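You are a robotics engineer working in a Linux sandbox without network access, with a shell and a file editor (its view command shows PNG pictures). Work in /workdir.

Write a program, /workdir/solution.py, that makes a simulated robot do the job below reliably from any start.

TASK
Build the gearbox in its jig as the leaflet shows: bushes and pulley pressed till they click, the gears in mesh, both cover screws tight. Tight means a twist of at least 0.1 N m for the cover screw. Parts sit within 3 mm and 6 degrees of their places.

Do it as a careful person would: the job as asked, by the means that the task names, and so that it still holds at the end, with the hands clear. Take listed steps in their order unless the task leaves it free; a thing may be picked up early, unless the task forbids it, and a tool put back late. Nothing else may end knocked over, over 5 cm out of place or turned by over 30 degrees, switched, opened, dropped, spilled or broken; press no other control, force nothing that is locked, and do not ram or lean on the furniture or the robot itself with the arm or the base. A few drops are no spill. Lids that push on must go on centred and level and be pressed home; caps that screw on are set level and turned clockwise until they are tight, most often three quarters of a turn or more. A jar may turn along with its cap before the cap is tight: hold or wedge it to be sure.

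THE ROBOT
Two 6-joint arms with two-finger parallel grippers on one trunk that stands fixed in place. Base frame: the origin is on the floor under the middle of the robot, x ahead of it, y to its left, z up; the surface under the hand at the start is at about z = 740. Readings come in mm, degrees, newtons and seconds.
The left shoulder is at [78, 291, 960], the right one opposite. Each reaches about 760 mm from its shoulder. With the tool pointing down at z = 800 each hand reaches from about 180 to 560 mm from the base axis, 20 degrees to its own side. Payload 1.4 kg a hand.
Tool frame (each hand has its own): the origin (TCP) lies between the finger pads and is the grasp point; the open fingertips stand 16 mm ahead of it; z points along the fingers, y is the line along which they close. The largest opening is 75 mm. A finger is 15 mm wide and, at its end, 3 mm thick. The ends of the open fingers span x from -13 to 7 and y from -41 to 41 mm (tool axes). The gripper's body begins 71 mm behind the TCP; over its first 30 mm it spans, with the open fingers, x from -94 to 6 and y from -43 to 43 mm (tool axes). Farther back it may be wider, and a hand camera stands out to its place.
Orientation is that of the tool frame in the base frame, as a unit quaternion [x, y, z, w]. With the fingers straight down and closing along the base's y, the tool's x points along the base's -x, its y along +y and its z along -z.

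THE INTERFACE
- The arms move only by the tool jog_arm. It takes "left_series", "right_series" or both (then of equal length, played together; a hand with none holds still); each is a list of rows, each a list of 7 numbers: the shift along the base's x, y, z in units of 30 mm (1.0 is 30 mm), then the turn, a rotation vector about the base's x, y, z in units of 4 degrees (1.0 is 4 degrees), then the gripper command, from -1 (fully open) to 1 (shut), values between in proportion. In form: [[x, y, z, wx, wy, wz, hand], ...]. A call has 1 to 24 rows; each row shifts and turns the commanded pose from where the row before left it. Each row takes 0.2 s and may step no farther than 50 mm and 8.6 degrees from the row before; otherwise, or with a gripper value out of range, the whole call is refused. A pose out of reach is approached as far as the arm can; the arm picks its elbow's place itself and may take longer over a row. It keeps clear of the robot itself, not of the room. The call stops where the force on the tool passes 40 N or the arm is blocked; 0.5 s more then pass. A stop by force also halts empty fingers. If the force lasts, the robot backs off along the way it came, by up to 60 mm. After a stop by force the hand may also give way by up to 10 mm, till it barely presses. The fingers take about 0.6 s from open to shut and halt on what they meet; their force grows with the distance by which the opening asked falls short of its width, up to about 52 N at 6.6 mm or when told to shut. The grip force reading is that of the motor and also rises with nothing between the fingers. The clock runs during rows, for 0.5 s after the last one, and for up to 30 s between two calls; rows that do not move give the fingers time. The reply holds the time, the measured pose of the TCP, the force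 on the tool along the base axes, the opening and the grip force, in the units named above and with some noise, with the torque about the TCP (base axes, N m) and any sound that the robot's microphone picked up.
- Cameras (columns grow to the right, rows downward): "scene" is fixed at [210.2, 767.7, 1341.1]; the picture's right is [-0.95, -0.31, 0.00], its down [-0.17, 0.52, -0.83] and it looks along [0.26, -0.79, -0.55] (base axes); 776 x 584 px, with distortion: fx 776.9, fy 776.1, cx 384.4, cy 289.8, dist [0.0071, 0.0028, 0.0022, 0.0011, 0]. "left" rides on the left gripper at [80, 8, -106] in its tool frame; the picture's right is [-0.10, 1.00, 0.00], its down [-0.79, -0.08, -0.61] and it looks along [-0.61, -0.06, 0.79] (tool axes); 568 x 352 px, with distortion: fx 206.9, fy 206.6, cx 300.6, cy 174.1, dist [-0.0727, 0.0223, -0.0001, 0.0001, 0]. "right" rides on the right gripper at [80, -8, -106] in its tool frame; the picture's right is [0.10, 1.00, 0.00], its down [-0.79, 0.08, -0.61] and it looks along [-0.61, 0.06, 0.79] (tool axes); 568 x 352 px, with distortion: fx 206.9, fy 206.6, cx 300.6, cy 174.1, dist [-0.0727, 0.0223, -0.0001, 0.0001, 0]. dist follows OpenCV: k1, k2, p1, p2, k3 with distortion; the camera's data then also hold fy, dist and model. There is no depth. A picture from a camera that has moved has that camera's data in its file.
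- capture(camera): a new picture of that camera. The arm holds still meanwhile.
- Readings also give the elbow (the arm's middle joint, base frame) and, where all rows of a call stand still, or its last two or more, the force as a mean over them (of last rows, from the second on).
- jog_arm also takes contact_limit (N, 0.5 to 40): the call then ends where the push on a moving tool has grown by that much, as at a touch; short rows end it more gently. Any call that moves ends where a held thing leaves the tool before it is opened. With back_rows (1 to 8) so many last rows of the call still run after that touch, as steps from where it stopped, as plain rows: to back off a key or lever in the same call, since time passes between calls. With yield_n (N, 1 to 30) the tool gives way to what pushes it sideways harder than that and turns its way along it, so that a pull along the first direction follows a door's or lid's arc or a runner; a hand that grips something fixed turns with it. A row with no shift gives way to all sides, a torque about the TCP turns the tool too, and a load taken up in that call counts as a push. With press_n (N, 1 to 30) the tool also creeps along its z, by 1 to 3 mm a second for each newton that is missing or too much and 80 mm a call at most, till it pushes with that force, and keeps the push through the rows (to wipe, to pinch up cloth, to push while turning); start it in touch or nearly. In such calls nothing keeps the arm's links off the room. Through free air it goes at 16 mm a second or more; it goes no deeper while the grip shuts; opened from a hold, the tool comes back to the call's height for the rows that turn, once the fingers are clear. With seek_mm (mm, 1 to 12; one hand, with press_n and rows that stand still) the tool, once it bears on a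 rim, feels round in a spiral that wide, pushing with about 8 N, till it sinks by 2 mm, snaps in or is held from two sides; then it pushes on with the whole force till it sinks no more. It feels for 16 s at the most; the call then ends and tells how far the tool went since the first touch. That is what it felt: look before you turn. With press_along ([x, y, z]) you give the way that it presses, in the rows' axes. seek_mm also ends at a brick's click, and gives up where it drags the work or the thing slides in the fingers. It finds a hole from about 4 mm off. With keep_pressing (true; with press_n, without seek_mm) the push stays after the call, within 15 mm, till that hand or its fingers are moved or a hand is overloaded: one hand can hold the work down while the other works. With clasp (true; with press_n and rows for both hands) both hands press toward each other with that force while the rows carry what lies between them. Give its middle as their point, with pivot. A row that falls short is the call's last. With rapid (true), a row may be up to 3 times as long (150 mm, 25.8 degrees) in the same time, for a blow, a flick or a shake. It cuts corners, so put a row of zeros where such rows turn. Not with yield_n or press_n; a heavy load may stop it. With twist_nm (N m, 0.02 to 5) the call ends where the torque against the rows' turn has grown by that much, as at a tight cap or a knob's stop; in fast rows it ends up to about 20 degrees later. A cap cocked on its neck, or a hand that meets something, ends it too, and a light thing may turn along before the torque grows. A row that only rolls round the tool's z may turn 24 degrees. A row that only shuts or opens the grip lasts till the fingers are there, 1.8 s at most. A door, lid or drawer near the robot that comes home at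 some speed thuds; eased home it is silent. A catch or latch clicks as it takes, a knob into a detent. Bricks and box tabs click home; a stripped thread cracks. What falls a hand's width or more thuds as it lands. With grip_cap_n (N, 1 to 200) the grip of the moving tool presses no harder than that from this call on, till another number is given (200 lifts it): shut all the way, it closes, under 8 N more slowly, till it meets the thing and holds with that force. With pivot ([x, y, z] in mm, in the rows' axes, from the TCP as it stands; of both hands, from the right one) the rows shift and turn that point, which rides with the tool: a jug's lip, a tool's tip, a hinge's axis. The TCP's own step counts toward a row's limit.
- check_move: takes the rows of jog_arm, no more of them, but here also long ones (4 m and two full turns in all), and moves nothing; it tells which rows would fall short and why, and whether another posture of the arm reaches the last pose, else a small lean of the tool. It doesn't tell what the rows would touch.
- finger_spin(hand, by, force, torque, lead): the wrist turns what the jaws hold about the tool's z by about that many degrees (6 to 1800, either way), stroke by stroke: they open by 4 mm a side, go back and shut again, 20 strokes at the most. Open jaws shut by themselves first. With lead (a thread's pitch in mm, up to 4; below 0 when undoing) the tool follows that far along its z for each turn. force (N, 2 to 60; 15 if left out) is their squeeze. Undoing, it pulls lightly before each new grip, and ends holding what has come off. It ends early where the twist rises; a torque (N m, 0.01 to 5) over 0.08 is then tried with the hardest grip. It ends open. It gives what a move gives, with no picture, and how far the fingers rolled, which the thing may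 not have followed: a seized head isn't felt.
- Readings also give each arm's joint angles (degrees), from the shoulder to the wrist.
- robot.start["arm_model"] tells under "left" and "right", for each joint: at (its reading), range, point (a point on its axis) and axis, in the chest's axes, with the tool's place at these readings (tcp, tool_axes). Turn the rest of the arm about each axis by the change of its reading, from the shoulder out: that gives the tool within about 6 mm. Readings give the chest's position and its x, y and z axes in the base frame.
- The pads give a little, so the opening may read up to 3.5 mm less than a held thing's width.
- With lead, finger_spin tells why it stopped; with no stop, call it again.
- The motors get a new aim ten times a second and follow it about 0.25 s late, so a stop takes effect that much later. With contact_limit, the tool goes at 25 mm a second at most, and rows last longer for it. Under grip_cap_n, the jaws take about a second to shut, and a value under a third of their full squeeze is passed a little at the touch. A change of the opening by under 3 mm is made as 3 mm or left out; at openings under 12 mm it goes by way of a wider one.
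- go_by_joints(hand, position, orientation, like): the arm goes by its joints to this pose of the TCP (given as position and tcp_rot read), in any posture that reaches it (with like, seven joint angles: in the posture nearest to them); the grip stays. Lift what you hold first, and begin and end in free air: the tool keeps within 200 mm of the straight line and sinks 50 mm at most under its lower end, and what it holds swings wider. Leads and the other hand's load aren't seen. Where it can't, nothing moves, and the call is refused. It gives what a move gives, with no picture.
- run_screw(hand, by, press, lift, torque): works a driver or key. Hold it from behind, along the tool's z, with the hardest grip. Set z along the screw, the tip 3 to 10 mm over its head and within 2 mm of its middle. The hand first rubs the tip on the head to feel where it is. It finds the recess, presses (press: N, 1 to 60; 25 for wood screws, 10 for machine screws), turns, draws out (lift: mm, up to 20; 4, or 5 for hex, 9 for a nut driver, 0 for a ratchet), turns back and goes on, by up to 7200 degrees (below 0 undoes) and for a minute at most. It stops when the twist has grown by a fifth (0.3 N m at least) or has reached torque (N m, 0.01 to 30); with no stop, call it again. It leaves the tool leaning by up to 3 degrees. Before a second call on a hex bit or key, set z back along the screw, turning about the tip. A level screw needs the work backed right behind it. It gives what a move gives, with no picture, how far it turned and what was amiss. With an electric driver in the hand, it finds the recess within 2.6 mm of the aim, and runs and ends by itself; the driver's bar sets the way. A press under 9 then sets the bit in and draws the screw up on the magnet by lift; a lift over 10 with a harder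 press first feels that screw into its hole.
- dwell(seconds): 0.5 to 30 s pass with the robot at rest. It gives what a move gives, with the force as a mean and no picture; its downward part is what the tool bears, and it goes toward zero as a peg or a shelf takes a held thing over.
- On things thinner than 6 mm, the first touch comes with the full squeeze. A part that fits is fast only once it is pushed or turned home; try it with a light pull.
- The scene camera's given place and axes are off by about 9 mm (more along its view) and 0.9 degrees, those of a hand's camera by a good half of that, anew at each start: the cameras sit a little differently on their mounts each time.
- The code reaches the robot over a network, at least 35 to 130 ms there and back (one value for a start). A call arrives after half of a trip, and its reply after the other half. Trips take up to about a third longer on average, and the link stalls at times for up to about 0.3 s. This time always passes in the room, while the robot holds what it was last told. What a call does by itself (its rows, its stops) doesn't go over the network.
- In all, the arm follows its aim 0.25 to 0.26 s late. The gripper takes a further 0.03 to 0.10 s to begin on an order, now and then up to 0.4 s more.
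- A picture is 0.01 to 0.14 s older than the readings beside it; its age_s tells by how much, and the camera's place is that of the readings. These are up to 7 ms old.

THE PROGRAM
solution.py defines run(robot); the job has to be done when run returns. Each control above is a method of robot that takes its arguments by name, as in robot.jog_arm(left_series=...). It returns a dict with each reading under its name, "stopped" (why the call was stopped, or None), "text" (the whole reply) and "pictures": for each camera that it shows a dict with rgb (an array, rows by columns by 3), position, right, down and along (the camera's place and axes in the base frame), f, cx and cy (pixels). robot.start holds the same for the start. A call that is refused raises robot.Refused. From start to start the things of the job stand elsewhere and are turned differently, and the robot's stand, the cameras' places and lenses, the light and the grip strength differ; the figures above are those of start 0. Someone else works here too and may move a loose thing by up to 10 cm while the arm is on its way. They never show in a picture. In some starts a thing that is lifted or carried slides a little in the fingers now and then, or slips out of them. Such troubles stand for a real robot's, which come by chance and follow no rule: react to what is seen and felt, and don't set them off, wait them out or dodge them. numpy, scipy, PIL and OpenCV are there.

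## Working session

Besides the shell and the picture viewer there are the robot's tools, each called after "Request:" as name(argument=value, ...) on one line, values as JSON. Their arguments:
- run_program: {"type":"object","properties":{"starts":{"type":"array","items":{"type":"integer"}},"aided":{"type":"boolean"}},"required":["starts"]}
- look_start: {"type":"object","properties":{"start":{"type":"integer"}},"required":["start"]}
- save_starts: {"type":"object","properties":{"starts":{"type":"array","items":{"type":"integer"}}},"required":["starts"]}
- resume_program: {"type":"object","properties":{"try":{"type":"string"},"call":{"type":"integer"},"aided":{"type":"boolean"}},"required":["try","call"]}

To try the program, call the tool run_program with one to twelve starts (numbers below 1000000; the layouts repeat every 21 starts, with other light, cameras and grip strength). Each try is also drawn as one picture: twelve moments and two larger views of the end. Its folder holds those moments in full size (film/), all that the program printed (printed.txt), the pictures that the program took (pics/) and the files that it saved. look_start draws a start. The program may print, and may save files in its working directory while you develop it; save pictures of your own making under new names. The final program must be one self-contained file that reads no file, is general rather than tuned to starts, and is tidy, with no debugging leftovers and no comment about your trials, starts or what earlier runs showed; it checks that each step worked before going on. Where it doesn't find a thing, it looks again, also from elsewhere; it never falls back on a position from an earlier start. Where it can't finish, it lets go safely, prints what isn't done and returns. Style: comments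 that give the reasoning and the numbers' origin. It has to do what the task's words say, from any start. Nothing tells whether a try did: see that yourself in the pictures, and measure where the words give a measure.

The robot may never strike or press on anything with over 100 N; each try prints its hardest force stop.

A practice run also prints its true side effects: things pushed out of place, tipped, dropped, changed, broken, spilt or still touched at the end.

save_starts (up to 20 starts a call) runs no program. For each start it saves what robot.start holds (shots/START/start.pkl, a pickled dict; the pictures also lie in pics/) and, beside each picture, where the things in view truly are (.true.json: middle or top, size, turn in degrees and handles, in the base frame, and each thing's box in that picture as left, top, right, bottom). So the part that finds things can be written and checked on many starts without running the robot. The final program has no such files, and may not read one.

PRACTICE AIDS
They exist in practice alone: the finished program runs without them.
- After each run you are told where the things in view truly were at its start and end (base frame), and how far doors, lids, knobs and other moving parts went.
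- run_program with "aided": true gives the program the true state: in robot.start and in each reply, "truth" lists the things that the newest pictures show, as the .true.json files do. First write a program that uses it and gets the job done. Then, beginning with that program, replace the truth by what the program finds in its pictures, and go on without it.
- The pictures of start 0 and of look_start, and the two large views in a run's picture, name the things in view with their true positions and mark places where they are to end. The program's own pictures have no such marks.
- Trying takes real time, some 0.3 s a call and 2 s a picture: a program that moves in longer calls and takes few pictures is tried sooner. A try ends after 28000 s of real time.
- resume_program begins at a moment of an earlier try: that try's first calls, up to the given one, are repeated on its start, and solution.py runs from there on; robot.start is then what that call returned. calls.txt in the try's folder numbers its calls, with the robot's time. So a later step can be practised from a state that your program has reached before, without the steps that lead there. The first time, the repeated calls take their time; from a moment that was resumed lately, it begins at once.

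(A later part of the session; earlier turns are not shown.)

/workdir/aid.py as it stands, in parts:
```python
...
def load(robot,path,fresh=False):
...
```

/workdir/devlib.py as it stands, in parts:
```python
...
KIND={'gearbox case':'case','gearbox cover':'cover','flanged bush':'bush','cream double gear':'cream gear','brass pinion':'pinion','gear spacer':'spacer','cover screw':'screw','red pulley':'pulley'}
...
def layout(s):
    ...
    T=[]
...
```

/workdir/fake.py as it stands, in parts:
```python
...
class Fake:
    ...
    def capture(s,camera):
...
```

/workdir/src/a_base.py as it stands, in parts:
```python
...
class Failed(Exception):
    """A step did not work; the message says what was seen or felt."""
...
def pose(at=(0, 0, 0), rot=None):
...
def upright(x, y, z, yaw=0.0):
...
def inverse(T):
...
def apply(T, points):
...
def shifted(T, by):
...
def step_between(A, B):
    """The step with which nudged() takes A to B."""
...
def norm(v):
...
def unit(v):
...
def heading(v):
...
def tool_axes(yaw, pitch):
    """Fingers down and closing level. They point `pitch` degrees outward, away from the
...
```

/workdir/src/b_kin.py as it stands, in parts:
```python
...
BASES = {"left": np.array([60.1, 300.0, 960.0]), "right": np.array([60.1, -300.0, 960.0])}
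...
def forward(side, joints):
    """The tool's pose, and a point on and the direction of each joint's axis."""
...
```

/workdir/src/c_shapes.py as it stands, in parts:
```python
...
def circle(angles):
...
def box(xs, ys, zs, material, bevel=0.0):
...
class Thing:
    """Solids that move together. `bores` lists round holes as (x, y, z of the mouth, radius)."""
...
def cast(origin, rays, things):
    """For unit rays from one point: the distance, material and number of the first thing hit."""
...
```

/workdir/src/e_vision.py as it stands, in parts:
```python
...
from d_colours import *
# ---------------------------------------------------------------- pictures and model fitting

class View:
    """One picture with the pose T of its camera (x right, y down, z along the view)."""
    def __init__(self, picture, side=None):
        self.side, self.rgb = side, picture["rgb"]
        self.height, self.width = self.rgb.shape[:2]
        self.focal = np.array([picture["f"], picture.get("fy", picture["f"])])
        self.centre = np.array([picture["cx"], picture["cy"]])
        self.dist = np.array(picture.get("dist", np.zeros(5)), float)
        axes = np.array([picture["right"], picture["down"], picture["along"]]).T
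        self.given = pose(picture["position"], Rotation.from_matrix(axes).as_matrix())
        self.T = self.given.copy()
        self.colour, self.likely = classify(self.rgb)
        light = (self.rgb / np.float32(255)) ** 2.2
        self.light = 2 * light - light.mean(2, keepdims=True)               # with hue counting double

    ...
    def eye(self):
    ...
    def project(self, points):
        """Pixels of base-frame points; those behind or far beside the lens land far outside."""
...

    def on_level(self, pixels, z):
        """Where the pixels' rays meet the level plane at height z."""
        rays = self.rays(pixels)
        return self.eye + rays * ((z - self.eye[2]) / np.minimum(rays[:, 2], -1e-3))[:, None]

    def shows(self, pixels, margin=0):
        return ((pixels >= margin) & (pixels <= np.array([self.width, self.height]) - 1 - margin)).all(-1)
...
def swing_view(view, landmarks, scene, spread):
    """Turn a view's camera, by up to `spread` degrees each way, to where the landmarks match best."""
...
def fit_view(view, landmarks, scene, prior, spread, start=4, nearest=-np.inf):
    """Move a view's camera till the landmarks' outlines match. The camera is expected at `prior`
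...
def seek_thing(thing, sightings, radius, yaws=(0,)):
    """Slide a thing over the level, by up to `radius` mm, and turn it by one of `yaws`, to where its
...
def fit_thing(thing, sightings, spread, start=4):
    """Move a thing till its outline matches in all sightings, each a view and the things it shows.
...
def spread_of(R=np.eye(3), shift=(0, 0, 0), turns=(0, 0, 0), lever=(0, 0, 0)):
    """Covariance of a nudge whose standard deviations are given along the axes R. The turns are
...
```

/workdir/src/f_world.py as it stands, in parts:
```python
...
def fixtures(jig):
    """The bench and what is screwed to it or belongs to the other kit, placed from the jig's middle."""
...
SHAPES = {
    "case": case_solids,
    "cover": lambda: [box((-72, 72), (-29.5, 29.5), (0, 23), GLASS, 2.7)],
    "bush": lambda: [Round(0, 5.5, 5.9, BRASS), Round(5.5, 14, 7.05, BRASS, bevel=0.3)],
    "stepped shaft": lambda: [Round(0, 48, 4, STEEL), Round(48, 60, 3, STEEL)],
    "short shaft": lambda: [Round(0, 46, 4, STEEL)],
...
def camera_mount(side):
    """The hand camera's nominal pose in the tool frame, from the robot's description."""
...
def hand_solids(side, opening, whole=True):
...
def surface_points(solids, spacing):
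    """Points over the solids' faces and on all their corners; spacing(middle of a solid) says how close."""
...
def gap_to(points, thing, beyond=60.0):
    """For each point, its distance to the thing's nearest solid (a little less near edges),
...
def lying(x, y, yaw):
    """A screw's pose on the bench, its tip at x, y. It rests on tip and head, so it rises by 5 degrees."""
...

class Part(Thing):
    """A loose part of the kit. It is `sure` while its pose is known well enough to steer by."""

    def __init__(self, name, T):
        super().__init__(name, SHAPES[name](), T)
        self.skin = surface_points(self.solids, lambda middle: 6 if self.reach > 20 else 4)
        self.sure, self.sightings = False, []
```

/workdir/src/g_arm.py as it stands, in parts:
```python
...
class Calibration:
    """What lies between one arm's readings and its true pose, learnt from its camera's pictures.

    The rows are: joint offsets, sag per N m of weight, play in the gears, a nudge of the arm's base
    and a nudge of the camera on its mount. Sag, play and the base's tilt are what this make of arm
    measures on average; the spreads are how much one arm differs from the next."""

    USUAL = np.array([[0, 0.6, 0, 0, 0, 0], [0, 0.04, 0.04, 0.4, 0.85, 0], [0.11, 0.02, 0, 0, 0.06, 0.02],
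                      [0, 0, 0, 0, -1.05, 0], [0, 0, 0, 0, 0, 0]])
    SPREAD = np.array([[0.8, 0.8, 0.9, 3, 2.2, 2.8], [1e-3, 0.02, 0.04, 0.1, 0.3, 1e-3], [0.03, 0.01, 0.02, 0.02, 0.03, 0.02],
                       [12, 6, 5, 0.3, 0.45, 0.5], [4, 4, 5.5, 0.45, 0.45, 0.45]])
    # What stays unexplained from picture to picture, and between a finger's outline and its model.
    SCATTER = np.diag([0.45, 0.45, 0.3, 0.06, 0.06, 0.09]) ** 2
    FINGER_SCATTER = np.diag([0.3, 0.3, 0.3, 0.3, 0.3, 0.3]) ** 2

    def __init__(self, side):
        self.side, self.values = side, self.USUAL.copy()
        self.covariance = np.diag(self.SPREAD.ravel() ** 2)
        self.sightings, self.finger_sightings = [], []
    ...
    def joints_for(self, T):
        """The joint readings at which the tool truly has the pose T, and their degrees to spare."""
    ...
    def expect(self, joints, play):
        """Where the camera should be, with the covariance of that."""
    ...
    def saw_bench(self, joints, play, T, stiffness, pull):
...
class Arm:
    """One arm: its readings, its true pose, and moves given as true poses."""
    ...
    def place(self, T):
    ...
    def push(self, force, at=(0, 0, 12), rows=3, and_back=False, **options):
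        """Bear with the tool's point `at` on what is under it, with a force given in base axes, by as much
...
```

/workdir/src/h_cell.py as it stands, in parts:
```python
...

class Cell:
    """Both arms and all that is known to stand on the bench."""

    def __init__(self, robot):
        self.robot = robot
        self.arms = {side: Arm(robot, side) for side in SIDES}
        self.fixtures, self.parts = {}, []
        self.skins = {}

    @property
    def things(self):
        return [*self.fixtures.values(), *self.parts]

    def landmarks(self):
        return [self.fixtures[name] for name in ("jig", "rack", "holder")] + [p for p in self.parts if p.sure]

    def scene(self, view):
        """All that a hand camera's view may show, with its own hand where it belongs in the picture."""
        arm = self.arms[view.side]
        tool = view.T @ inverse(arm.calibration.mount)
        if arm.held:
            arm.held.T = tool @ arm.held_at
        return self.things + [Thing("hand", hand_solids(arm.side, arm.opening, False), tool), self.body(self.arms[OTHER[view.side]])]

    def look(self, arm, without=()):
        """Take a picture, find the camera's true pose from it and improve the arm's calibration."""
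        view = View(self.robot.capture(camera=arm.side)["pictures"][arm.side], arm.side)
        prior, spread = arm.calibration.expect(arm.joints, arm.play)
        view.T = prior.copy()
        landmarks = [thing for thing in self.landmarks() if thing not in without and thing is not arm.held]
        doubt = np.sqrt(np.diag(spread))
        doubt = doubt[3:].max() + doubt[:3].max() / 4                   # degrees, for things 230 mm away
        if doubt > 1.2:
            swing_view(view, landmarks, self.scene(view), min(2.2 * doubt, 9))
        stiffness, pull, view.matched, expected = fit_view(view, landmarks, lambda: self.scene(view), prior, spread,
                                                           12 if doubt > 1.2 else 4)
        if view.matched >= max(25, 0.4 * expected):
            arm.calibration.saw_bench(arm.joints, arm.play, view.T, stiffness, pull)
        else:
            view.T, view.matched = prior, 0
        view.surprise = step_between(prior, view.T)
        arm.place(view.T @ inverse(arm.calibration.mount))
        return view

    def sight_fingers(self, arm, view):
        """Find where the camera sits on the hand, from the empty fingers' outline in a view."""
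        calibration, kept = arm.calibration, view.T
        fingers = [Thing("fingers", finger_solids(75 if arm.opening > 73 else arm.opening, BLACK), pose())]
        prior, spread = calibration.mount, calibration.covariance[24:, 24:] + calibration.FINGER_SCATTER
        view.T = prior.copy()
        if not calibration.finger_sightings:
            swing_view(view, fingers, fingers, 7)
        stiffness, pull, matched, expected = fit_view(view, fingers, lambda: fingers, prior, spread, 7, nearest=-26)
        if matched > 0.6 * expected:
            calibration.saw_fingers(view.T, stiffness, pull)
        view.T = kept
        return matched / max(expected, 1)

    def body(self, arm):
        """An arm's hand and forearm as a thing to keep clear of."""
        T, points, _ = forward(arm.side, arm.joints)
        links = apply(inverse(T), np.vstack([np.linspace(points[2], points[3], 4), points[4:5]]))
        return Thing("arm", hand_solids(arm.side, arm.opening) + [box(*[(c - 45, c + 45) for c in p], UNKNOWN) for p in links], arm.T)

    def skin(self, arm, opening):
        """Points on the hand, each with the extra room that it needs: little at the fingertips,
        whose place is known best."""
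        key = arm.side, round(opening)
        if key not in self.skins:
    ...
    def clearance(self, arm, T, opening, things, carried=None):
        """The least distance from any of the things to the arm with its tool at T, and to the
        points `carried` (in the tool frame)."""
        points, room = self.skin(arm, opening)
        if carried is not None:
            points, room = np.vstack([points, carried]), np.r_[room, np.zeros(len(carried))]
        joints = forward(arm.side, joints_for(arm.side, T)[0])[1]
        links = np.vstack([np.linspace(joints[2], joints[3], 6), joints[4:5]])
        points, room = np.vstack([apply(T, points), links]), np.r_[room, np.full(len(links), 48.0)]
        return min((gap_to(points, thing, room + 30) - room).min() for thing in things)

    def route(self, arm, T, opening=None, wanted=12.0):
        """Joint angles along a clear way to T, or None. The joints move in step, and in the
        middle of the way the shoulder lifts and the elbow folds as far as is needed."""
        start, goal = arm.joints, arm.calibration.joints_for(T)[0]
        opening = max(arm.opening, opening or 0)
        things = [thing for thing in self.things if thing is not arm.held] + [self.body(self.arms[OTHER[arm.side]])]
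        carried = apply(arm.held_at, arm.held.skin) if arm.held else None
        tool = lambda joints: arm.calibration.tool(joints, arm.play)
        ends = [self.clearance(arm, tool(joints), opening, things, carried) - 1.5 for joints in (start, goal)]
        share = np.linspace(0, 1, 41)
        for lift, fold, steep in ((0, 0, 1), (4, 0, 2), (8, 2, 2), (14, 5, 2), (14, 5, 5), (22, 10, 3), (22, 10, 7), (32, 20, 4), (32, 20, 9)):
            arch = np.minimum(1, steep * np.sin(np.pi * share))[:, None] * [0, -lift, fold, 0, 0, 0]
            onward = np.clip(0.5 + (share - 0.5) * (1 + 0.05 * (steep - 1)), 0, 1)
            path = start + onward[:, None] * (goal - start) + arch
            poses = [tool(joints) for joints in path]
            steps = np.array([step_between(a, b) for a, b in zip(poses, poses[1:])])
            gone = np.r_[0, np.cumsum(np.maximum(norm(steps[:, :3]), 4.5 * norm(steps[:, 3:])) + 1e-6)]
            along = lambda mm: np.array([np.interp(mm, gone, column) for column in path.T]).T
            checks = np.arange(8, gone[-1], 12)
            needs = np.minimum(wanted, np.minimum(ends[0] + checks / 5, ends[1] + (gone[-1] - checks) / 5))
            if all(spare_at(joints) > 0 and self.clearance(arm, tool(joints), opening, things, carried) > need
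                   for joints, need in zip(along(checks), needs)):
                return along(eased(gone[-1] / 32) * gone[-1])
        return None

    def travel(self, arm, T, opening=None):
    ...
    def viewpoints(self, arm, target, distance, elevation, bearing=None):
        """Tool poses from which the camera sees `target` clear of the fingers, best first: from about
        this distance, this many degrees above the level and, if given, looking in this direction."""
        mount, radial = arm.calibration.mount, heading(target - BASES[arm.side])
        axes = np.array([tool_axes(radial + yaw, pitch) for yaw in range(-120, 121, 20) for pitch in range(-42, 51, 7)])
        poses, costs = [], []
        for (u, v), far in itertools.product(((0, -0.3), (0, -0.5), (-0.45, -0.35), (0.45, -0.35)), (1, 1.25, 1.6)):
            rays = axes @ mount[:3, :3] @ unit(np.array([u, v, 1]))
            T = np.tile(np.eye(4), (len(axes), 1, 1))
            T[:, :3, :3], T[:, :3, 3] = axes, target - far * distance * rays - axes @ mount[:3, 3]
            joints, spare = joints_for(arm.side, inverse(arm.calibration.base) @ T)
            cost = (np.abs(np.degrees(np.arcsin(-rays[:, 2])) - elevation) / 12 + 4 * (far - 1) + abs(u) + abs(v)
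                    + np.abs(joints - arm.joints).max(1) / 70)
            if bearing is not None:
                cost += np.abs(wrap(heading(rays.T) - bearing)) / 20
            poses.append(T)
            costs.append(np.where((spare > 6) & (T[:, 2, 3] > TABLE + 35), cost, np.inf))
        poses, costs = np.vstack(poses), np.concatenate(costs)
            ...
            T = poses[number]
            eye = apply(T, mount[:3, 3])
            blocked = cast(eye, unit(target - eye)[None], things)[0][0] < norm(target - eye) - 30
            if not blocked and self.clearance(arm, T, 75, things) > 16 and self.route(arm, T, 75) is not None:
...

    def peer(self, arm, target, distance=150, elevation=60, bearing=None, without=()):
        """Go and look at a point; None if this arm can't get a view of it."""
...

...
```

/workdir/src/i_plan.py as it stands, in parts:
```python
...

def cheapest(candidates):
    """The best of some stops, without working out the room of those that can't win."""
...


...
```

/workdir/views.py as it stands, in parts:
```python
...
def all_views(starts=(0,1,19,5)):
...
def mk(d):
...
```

```bash
cd /workdir
python - <<'E'
from aid import *
R={}
for s in range(21):
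    jig,parts=layout(s)
    for p in parts: R.setdefault(p.name,[]).append(apply(p.T,p.middle)[:2]-jig)
    print(s,jig,len(parts),end=' | ')
print()
for k,v in R.items(): v=np.array(v);print(k,len(v),v.min(0),v.max(0))
import json
O={}
for s in range(21):
    jig,_=layout(s)
    for c in('scene','left','right'):
        for t in json.load(open(f'shots/{s}/pics/000_{c}.true.json'))['things']:
            if KIND.get(t['name'],t['name']) not in SHAPES: O.setdefault((t['name'],tuple(t['size'])),[]).append(np.array(t['centre'][:2])-jig)
for k,v in O.items(): v=np.array(v);print(k,len(v),v.min(0),v.max(0))
print(forward('left',np.array([12.,0,95,72,0,0]))[0][:3,3])
E
```

```text
0 [540.  40.] 15 | 1 [590. -10.] 15 | 2 [590. -10.] 15 | 3 [540.  90.] 15 | 4 [490.  90.] 15 | 5 [490. -10.] 15 | 6 [490.  40.] 15 | 7 [590. -60.] 15 | 8 [490. -60.] 15 | 9 [540. -10.] 15 | 10 [ 590. -110.] 15 | 11 [540. -10.] 15 | 12 [540.  40.] 15 | 13 [540. -60.] 15 | 14 [ 540. -110.] 15 | 15 [540.  40.] 15 | 16 [590. -60.] 15 | 17 [490. -60.] 15 | 18 [590. -60.] 15 | 19 [490.  40.] 15 | 20 [590. -10.] 15 | 
case 21 [-202.  117.] [-110.  233.]
stepped shaft 21 [-160. -200.] [-160. -200.]
short shaft 21 [-125. -200.] [-125. -200.]
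black shaft 21 [ -90. -200.] [ -90. -200.]
pinion 21 [-199. -251.] [121. 259.]
cream gear 21 [-212. -104.] [ 95. 150.]
spacer 21 [-214. -266.] [105. 157.]
blue gear 21 [-202. -276.] [ 97. 206.]
cover 21 [-82. 193.] [ 95. 253.]
bush 63 [-220. -277.] [132. 279.]
screw 42 [-234.11 -288.94] [121.07 115.11]
pulley 21 [-207. -141.] [127. 240.]
('long socket screw', (10.0, 10.0, 124.0)) 36 [-156. -312.] [-156. -312.]
('guide column', (14.0, 13.0, 100.0)) 18 [-155. -380.] [-155. -380.]
('slide table', (76.0, 34.0, 42.0)) 6 [-164. -530.] [-164. -530.]
('blue hex key', (68.0, 16.0, 106.0)) 3 [ -64. -312.] [ -64. -312.]
[ 334.45  358.32 1018.38]
```

```bash
cd /workdir && python - <<'E'
p='src/e_vision.py';s=open(p).read()
s=s.replace('''        self.T = self.given.copy()
''','''        self.T, self.hands = self.given.copy(), []
''')
s=s.replace('''    def on_level(self, pixels, z):
        """Where the pixels' rays meet the level plane at height z."""
        rays = self.rays(pixels)
        return self.eye + rays * ((z - self.eye[2]) / np.minimum(rays[:, 2], -1e-3))[:, None]

''','''    def open_to(self, things):
        """A mask of the pixels that none of the things covers."""
        pixels = np.dstack(np.meshgrid(np.arange(1.5, self.width, 4), np.arange(1.5, self.height, 4)))
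        free = cast(self.eye, self.rays(pixels.reshape(-1, 2)), things)[2].reshape(pixels.shape[:2]) < 0
        return cv2.erode(cv2.resize(free.astype(np.uint8), None, fx=4, fy=4, interpolation=cv2.INTER_NEAREST), np.ones((7, 7)))

    def cover_up(self, mask, thing):
        """Take a small thing out of such a mask."""
        for solid in thing.solids:
            pixels = self.project(apply(thing.T, solid.corners))
            if self.shows(pixels).any():
                outline = cv2.convexHull(np.rint(pixels).astype(np.int32))
                cv2.fillConvexPoly(mask, outline, 0)
                cv2.polylines(mask, [outline], True, 0, 5)

''')
s+='''

class Chart:
    """A level grid on which several views are laid. Only what truly stands at the grid's height shows at
    the same place in all of them."""

    STEP = 1.5

    def __init__(self, low, high):
        self.low = np.asarray(low, float)
        self.points = np.dstack(np.meshgrid(*(np.arange(a, b, self.STEP) for a, b in zip(low, high)), indexing="ij"))

    def shares(self, masks, height, materials):
        """How much each point looks like one of the materials. `masks` maps each view to its usable pixels."""
        points = np.c_[self.points.reshape(-1, 2), np.full(self.points[..., 0].size, TABLE + height)]
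        total, weights = 0.0, 0.02
        for view, mask in masks.items():
            pixels = view.project(points).reshape(self.points.shape).astype(np.float32)
            # A view counts by its pixels per square mm there.
            weight = view.focal[0] ** 2 * (view.eye[2] - TABLE) / norm(points - view.eye).reshape(pixels.shape[:2]) ** 3
            weight = weight * cv2.remap(mask, pixels, None, cv2.INTER_NEAREST)
            total = total + weight * cv2.remap(view.likely[..., materials].max(2), pixels, None, cv2.INTER_LINEAR)
            weights = weights + weight
        return total / weights

    def patches(self, shares, thinnest):
        """The points of each connected patch that is at least `thinnest` mm wide, largest first."""
        brush = cv2.getStructuringElement(cv2.MORPH_ELLIPSE, (2 * int(thinnest / self.STEP / 2) + 1,) * 2)
        count, labels = cv2.connectedComponents(cv2.morphologyEx((shares > 0.5).astype(np.uint8), cv2.MORPH_OPEN, brush))
        return sorted((self.points[labels == n] for n in range(1, count)), key=len, reverse=True)

    def plate(self, view):
        """Where a view shows the jig's white plate with green all round it."""
        masks = {view: np.ones(view.rgb.shape[:2], np.uint8)}
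        summed = lambda shares, x, y: cv2.boxFilter(shares, -1, (int(y / self.STEP), int(x / self.STEP)), normalize=False)
        plate, green = self.shares(masks, 10, [WHITE, BROWN]), self.shares(masks, 0, [GREEN])
        score = summed(plate - green, 96, 190) * (summed(green, 140, 234) - summed(green, 110, 204))
        return self.points.reshape(-1, 2)[score.argmax()]
'''
open(p,'w').write(s)

p='src/h_cell.py';s=open(p).read()
a=s.index('class Cell');b=s.index('    def sight_fingers')
s=s[:a]+'''class Cell:
    """Both arms and all that is known to stand on the bench."""

    def __init__(self, robot):
        self.robot = robot
        self.arms = {side: Arm(robot, side) for side in SIDES}
        self.fixtures, self.parts = {}, []
        self.landmarks = []                 # things whose pose is sure enough to place a camera by
        self.keep_off = []                  # room that may hold things not yet found
        self.skins = {}

    def tell(self, *words):
        pass

    @property
    def things(self):
        return [*self.fixtures.values(), *self.parts]

    @property
    def jig(self):
        return self.fixtures["jig"].at

    def obstacles(self, *but):
        return [thing for thing in self.things + self.keep_off if thing not in but]

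    def scene(self, view):
        """All that a hand camera's new view may show, with its own hand where it belongs in the picture."""
        arm = self.arms[view.side]
        tool = view.T @ inverse(arm.calibration.mount)
        if arm.held:
            arm.held.T = tool @ arm.held_at
        view.hands = [Thing("hand", hand_solids(arm.side, arm.opening, False), tool), self.body(self.arms[OTHER[view.side]])]
        return self.things + view.hands

    def picture(self, camera):
        return View(self.robot.capture(camera=camera)["pictures"][camera], camera)

    def look(self, arm):
        """Take a picture, find the camera's true pose from it and improve the arm's calibration."""
        view = self.picture(arm.side)
        prior, spread = arm.calibration.expect(arm.joints, arm.play)
        view.T, view.joints, view.play = prior.copy(), arm.joints, arm.play
        doubt = np.sqrt(np.diag(spread))
        doubt = doubt[3:].max() + doubt[:3].max() / 4                   # degrees, for things 230 mm away
        if not arm.calibration.sightings:
            seen_at = Chart(self.jig[:2] - 220, self.jig[:2] + 220).plate(view)
            view.T = shifted(view.T, np.r_[self.jig[:2] - seen_at, 0])
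        elif doubt > 1.2:
            swing_view(view, self.landmarks, self.scene(view), min(2.2 * doubt, 9))
        stiffness, pull, view.matched, expected = fit_view(view, self.landmarks, lambda: self.scene(view), prior, spread,
                                                           12 if doubt > 1.2 else 4)
        if view.matched >= (max(80, 0.6 * expected) if doubt > 1.2 else max(25, 0.45 * expected)):
            arm.calibration.saw_bench(arm.joints, arm.play, view.T, stiffness, pull)
        else:
            view.T, view.matched = prior, 0
        self.tell("look", arm.side, view.matched, expected, step_between(prior, view.T))
        arm.place(view.T @ inverse(arm.calibration.mount))
        self.scene(view)
        return view

'''+s[b:]
s=s.replace("things = [thing for thing in self.things if thing is not arm.held] + [self.body","things = self.obstacles(arm.held) + [self.body")
s=s.replace('''        things = [thing for thing in self.things if thing is not arm.held]
        for number in np.argsort''','''        things = self.obstacles(arm.held)
        for number in np.argsort''')
s=s.replace("blocked = cast(eye, unit(target - eye)[None], things)[0][0] < norm(target - eye) - 30","blocked = cast(eye, unit(target - eye)[None], self.things)[0][0] < norm(target - eye) - 30")
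a=s.index('    def peer')
s=s[:a]+'''    def peer(self, target, distance=150, elevation=60, bearing=None, arm=None):
        """Go and look at a point, with this arm or else the nearer one. None if there is no view of it."""
        nearer = sorted(self.arms.values(), key=lambda arm: norm(target - BASES[arm.side]))
        for arm in [arm] if arm else nearer:
            self.make_room(arm)
            for T in self.viewpoints(arm, target, distance, elevation, bearing):
                self.travel(arm, T, None if arm.held else 75)
                return self.look(arm)
        return None

    def park(self, arm):
        """Out to the arm's own side, above everything on the bench."""
        joints = np.array([15.0 if arm.side == "left" else -15.0, 0, 95, 72, 0, 0])
        if np.abs(arm.joints - joints).max() > 8:
            self.travel(arm, arm.calibration.tool(joints, arm.play))

    def make_room(self, arm):
        self.park(self.arms[OTHER[arm.side]])
'''
s=s.replace("return min((gap_to(points, thing, room + 30) - room).min() for thing in things)","return min((gap_to(points, thing, room + 30) - room).min() for thing in things)")
open(p,'w').write(s)

p='src/g_arm.py';s=open(p).read()
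s=s.replace("[12, 6, 5, 0.3, 0.45, 0.5]","[20, 18, 5, 0.3, 0.45, 0.5]")
s=s.replace('''    measures on average; the spreads are how much one arm differs from the next."""''','''    measures on average; the spreads are how much one arm differs from the next. All is measured
    from the jig, so the base's nudge also takes up the error of the jig's first sighting."""''')
open(p,'w').write(s)

p='src/f_world.py';s=open(p).read()
s=s[:s.index('class Part')]+'''class Part(Thing):
    """A loose part of the kit, and the views that have shown it where it lies now."""

    def __init__(self, name, T):
        super().__init__(name, SHAPES[name](), T)
        self.skin = surface_points(self.solids, lambda middle: 6 if self.reach > 20 else 4)
        self.oblong = name in ("case", "cover", "screw")
        self.sightings = []

    @property
    def centre(self):
        return apply(self.T, self.middle)
'''
open(p,'w').write(s)
E
cat > src/i_survey.py <<'E'
from h_cell import *
# ---------------------------------------------------------------- finding the jig and the parts

# The loose parts in the order in which they are sought, the plainest first: how many there are, their
# materials, the height at which they show best, and their least width and their area at that height.
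KIT = {"case": (1, [BLACK], 13, 30, 8500), "cover": (1, [GLASS], 11, 30, 8500), "blue gear": (1, [BLUE], 4, 22, 1740),
       "cream gear": (1, [CREAM], 4, 22, 1740), "pulley": (1, [RED], 7, 15, 800), "spacer": (1, [RED], 4.5, 4, 150),
       "pinion": (1, [BRASS], 5, 9, 330), "bush": (3, [BRASS], 7, 4, 160), "screw": (2, [STEEL, WHITE], 3.5, 3, 180)}
RACK = {"stepped shaft": (-160, -200, 4), "short shaft": (-125, -200, 4), "black shaft": (-90, -200, 4)}
OUR_SIDE = np.array([(-240, -312), (175, 318)])     # from the jig: between the bench's edges, the leaflet and the other kit
MATCH = 0.45                                        # a part's outline matches by 0.6 to 0.9 where it lies, and under 0.3 elsewhere


class Survey(Cell):
    """Finds the jig, calibrates the arms on it, and finds the parts."""

    def glimpses(self):
        """Pictures that may show the jig, each with the doubt of its camera's pose."""
        scene_doubt, hand_doubt = spread_of(shift=(12, 12, 12), turns=(1, 1, 1)), spread_of(shift=(25, 25, 10), turns=(3, 3, 3))
        yield View(self.robot.start["pictures"]["scene"]), scene_doubt
        for side, y in (("left", 110), ("right", -110)):
            self.make_room(self.arms[side])
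            self.travel(self.arms[side], pose((380, y, 1030), tool_axes(0, 25)))
            yield self.picture(side), hand_doubt
            yield self.picture("scene"), scene_doubt

    def find_jig(self):
        for view, spread in self.glimpses():
            found = fixtures(Chart((300, -400), (800, 400)).plate(view))
            landmarks = [found[name] for name in ("jig", "rack", "holder")]
            swing_view(view, landmarks, list(found.values()), 1.4)
            matched, expected = fit_view(view, landmarks, lambda: list(found.values()), view.given, spread, 7)[2:]
            self.tell("jig", found["jig"].at, matched, expected)
            if matched > max(150, 0.5 * expected):
                self.fixtures, self.landmarks = found, landmarks
                self.parts = [Part(name, pose(self.jig + at)) for name, at in RACK.items()]
                self.keep_off = [Thing("parts", [box(*OUR_SIDE.T, (0, 27), UNKNOWN)], pose(self.jig))]
                return
        raise Failed("the jig is not to be seen")

    def calibrate(self, arm):
        """Look at the jig in unlike postures till the arm's errors are known. Gives the views."""
        self.make_room(arm)
        outward, views, fingers = 1 if arm.side == "left" else -1, [], 0
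        # Each: how far to the arm's side of the jig to aim, from how far, the hand's pitch and its yaw from the arm's plane.
        postures = ((0, 320, 10, 0), (40, 250, -10, 0), (60, 220, 25, -50), (0, 200, 25, 50), (20, 190, 0, -100),
                    (0, 180, 40, 0), (-40, 190, -20, 40), (0, 170, 10, 0))
        for number, (aside, distance, pitch, yaw) in enumerate(postures * 2):
            if len(views) >= 7 and number >= len(postures) and fingers >= 2:
                return views
            target = self.jig + (-20, aside * outward, 10)
            for farther, flatter in itertools.product((0, 30, 60), range(0, 41, 8)):
                R = tool_axes(heading(target - BASES[arm.side]) + yaw * outward, pitch + flatter)
                T = pose(target - R @ (camera_mount(arm.side)[:3, 3] + (distance + farther) * unit(np.array([-0.25, 0, 1]))), R)
                opening = (75, 0)[number % 2]
                if arm.calibration.joints_for(T)[1] > 3 and self.route(arm, T, 75) is not None \
                        and self.clearance(arm, T, 75, self.obstacles()) > (25, 25, 18, 12)[min(len(views), 3)]:
                    self.travel(arm, T, opening)
                    view = self.look(arm)
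                    views += [view] * (view.matched > 0)
                    fingers += self.sight_fingers(arm, view)
                    break
        if len(views) < 5 or not fingers:
            raise Failed(f"the {arm.side} camera does not make out the jig and its own fingers")
        return views

    def fit_outline(self, part, sightings, doubt=0.0):
        """Match a part that lies on the bench to its outline in some views, searching `doubt` mm around
        first. Gives the share of the outline that matches."""
        if doubt:
            seek_thing(part, sightings, doubt, np.arange(-3, 4) * 50 / part.reach if part.oblong else (0,))
        spread = spread_of(shift=(1.5, 1.5, 0), turns=(0, 0, 3 * part.oblong), lever=part.at - part.centre)
        return fit_thing(part, sightings, spread)[1]

    def trials(self, name, patch):
        """The poses in which a part could make this patch on a chart."""
        middle = patch.mean(0)
        yaw = heading(np.linalg.eigh(np.cov(patch.T))[1][:, 1])
        if name == "screw":
            return [lying(*(middle - 19 * circle(np.radians(way))[:2]), way) for way in (yaw, yaw + 180)]
        return [upright(*middle, TABLE, yaw)]

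    def search(self, name, chart, masks):
        """The places on a chart where the views show a part of this kind, the best match first."""
        materials, height, thinnest, area = KIT[name][1:]
        found = []
        patches = [patch for patch in chart.patches(chart.shares(masks, height, materials), thinnest)
                   if 0.35 < len(patch) * chart.STEP ** 2 / area < 3]
        for patch in patches[:12]:
            middle = np.r_[patch.mean(0), TABLE + height]
            pixels = {view: view.project(middle)[0] for view in masks}
            views = [view for view, pixel in pixels.items() if view.shows(pixel, 8) and masks[view][int(pixel[1]), int(pixel[0])]]
            views = sorted(views, key=lambda view: norm(view.eye - middle) / view.focal[0])[:3]
            parts = [Part(name, T) for T in self.trials(name, patch)]
            shares = [self.fit_outline(part, [(view, self.things + view.hands + [part]) for view in views], 9 if part.reach > 40 else 4)
                      for part in parts]
            self.tell("candidate", name, middle, round(len(patch) * chart.STEP ** 2 / area, 2), len(views), np.array(shares))
            found.append((max(shares), parts[np.argmax(shares)]))
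        return [part for share, part in sorted(found, key=lambda pair: -pair[0]) if share > MATCH]

    def find_in(self, views, wanted, low, high):
        """Add the parts named in `wanted` that the views show between two corners. Gives the names still wanted."""
        standing = [thing for name, thing in self.fixtures.items() if name != "bench"]
        masks = {view: view.open_to(standing + view.hands) for view in views}
        chart, wanted = Chart(low, high), list(wanted)
        for part, view in itertools.product(self.parts, views):
            view.cover_up(masks[view], part)
        for name in [name for name in KIT if name in wanted]:
            for part in self.search(name, chart, masks):
                if name in wanted and all(gap_to(part.centre[None], other)[0] > 2 for other in self.parts):
                    wanted.remove(name)
                    self.parts.append(part)
                    for view in views:
                        view.cover_up(masks[view], part)
        return wanted

    def sweep(self, distance, aside):
        """Views that together cover our side of the bench, each turned `aside` from the arm's plane."""
        views = []
        for side, spots in (("left", ((-150, 60), (-150, 220), (50, 220), (100, 60))),
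                            ("right", ((-150, -90), (-110, -250), (70, -230), (100, -70)))):
            for spot in spots:
                target = self.jig + (*spot, 0)
                views.append(self.peer(target, distance, 65, heading(target - BASES[side]) + aside, self.arms[side]))
        return [view for view in views if view]

    def find_parts(self, wanted, views=()):
        """Look over the bench, again and from elsewhere if need be, till all the wanted parts are found."""
        views = list(views)
        for distance, aside in ((230, 0), (180, 45), (180, -45)):
            views += self.sweep(distance, aside)
            wanted = self.find_in(views, wanted, *(self.jig[:2] + OUR_SIDE))
            if not wanted:
                return
            views = []
        raise Failed("not to be found: " + ", ".join(wanted))

    def survey(self):
        self.find_jig()
        views = self.calibrate(self.arms["right"]) + self.calibrate(self.arms["left"])
        for view in views:
            view.T = self.arms[view.side].calibration.expect(view.joints, view.play)[0]
        self.find_parts([name for name, (count, *_) in KIT.items() for _ in range(count)], views)
        self.keep_off = []
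E
python - <<'E'
p='/workdir/src/h_cell.py';s=open(p).read()
s=s.replace('''        """Find where the camera sits on the hand, from the empty fingers' outline in a view."""''','''        """Find where the camera sits on the hand, from the empty fingers' outline in a view, if that is clear."""''')
s=s.replace("        return matched / max(expected, 1)\n","        self.tell(\"fingers\", matched, expected)\n        return matched > 0.6 * expected\n")
open(p,'w').write(s)
E
cat > t_find.py <<'E'
"""offline test of jig finding (40 starts) and part finding (run 007 views)"""
from views import *
from fake import Fake
from i_survey import *
if 'jig' in sys.argv:
  for s in range(40):
    c=Survey(Fake(s));o=[];c.tell=lambda *a:o.append(a);c.glimpses=lambda:[(View(c.robot.start['pictures']['scene']),spread_of(shift=(12,12,12),turns=(1,1,1)))]
    try: c.find_jig()
    except Failed: print('FAIL',end=' ')
    print(s,(o[0][1][:2]-layout(s)[0]).round(),o[0][2:],end=' | ')
else:
  V=all_views()
  for s in(0,1,19,5):
    ds=[d for d in V if d['s']==s];ds=ds[::max(1,len(ds)//16)];c=Survey(Fake(s));c.fixtures=fixtures(ds[0]['jig']);c.parts=[Part(n,pose(c.jig+at)) for n,at in RACK.items()];vs=[]
    if 'v' in sys.argv: c.tell=print
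    for d in ds:
        v=mk(d);v.hands=[Thing('hand',hand_solids(d['side'],d['opening'],False),d['T']@inverse(camera_mount(d['side'])))];vs.append(v)
    t=time.process_time();w=c.find_in(vs,[n for n,(k,*_) in KIT.items() for _ in range(k)],*(c.jig[:2]+OUR_SIDE));print(s,len(vs),'missing',w,'%.1fs'%(time.process_time()-t))
    print([(p.name,min([p.centre-q.centre for q in ds[0]['parts'] if q.name==p.name],key=norm)[:2].round(1).tolist()) for p in c.parts[3:]])
E
python t_find.py jig; echo; python t_find.py
```

```text
0 [-14. -28.] (574, 608) | 1 [-0.  8.] (454, 567) | 2 [ 10. -12.] (529, 623) | 3 [ 8. -1.] (473, 572) | 4 [6. 2.] (425, 554) | 5 [-1. 18.] (515, 588) | 6 [-4. 31.] (521, 550) | 7 [7. 5.] (482, 516) | 8 [ 2. 10.] (464, 585) | 9 [  2. -21.] (590, 641) | 10 [  6. -38.] (453, 566) | 11 [ 0. -2.] (509, 544) | 12 [ 9. 16.] (476, 509) | 13 [ 2. 11.] (451, 557) | 14 [-22.  -6.] (414, 574) | 15 [-10.   2.] (574, 643) | 16 [14.  8.] (521, 573) | 17 [14. 22.] (440, 584) | 18 [-2. -4.] (487, 543) | 19 [-8. 10.] (417, 596) | 20 [-5.  3.] (358, 466) | 21 [ 8. -4.] (499, 556) | 22 [ -8. -20.] (350, 440) | 23 [25. 14.] (417, 571) | 24 [  6. -12.] (576, 626) | 25 [-6. 10.] (431, 455) | FAIL 26 [ 182. -105.] (82, 583) | 27 [ 4. -8.] (547, 609) | 28 [ 12. -20.] (449, 504) | 29 [11. 24.] (534, 611) | 30 [12. 26.] (386, 623) | 31 [  1. -16.] (466, 575) | 32 [-8. -8.] (450, 549) | 33 [-3. 12.] (380, 571) | 34 [  9. -20.] (511, 561) | 35 [-3. 13.] (526, 646) | 36 [15.  8.] (475, 609) | 37 [24. 12.] (495, 634) | 38 [4. 6.] (456, 653) | 39 [ 4. 10.] (497, 537) | 
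0 18 missing [] 5.8s
[('case', [-0.7, -0.1]), ('cover', [-0.0, 0.0]), ('blue gear', [-1.0, 0.2]), ('cream gear', [0.2, -0.2]), ('pulley', [-0.5, -0.0]), ('spacer', [-0.5, -0.4]), ('pinion', [0.4, 0.2]), ('bush', [-0.2, -0.1]), ('bush', [-0.0, -0.5]), ('bush', [-0.2, 0.1]), ('screw', [1.6, -0.1]), ('screw', [0.3, -0.1])]
1 18 missing ['bush'] 5.8s
[('case', [-0.2, -0.4]), ('cover', [-0.6, 1.4]), ('blue gear', [-0.4, 0.1]), ('cream gear', [-0.6, 0.4]), ('pulley', [-1.1, 0.5]), ('spacer', [-0.1, 0.4]), ('pinion', [-0.5, -0.6]), ('bush', [-0.5, -0.3]), ('bush', [-0.0, 0.3]), ('screw', [1.0, -0.1]), ('screw', [0.7, 0.7])]
19 18 missing [] 5.9s
[('case', [-0.2, 0.0]), ('cover', [-0.1, 0.3]), ('blue gear', [-0.2, -0.2]), ('cream gear', [0.1, 0.1]), ('pulley', [-0.5, 0.1]), ('spacer', [-0.1, 0.2]), ('pinion', [0.2, -0.2]), ('bush', [-0.6, -0.2]), ('bush', [-0.1, 0.1]), ('bush', [-0.1, -0.1]), ('screw', [-0.7, 0.8]), ('screw', [1.2, 0.4])]
5 18 missing [] 5.6s
[('case', [-0.4, -0.4]), ('cover', [-0.2, 0.4]), ('blue gear', [0.3, -0.5]), ('cream gear', [-0.1, 0.1]), ('pulley', [-0.0, -0.3]), ('spacer', [0.0, 0.7]), ('pinion', [-0.1, -0.2]), ('bush', [-0.9, 0.3]), ('bush', [0.3, 0.4]), ('bush', [-0.2, -0.2]), ('screw', [1.0, 0.6]), ('screw', [0.8, -2.3])]
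```

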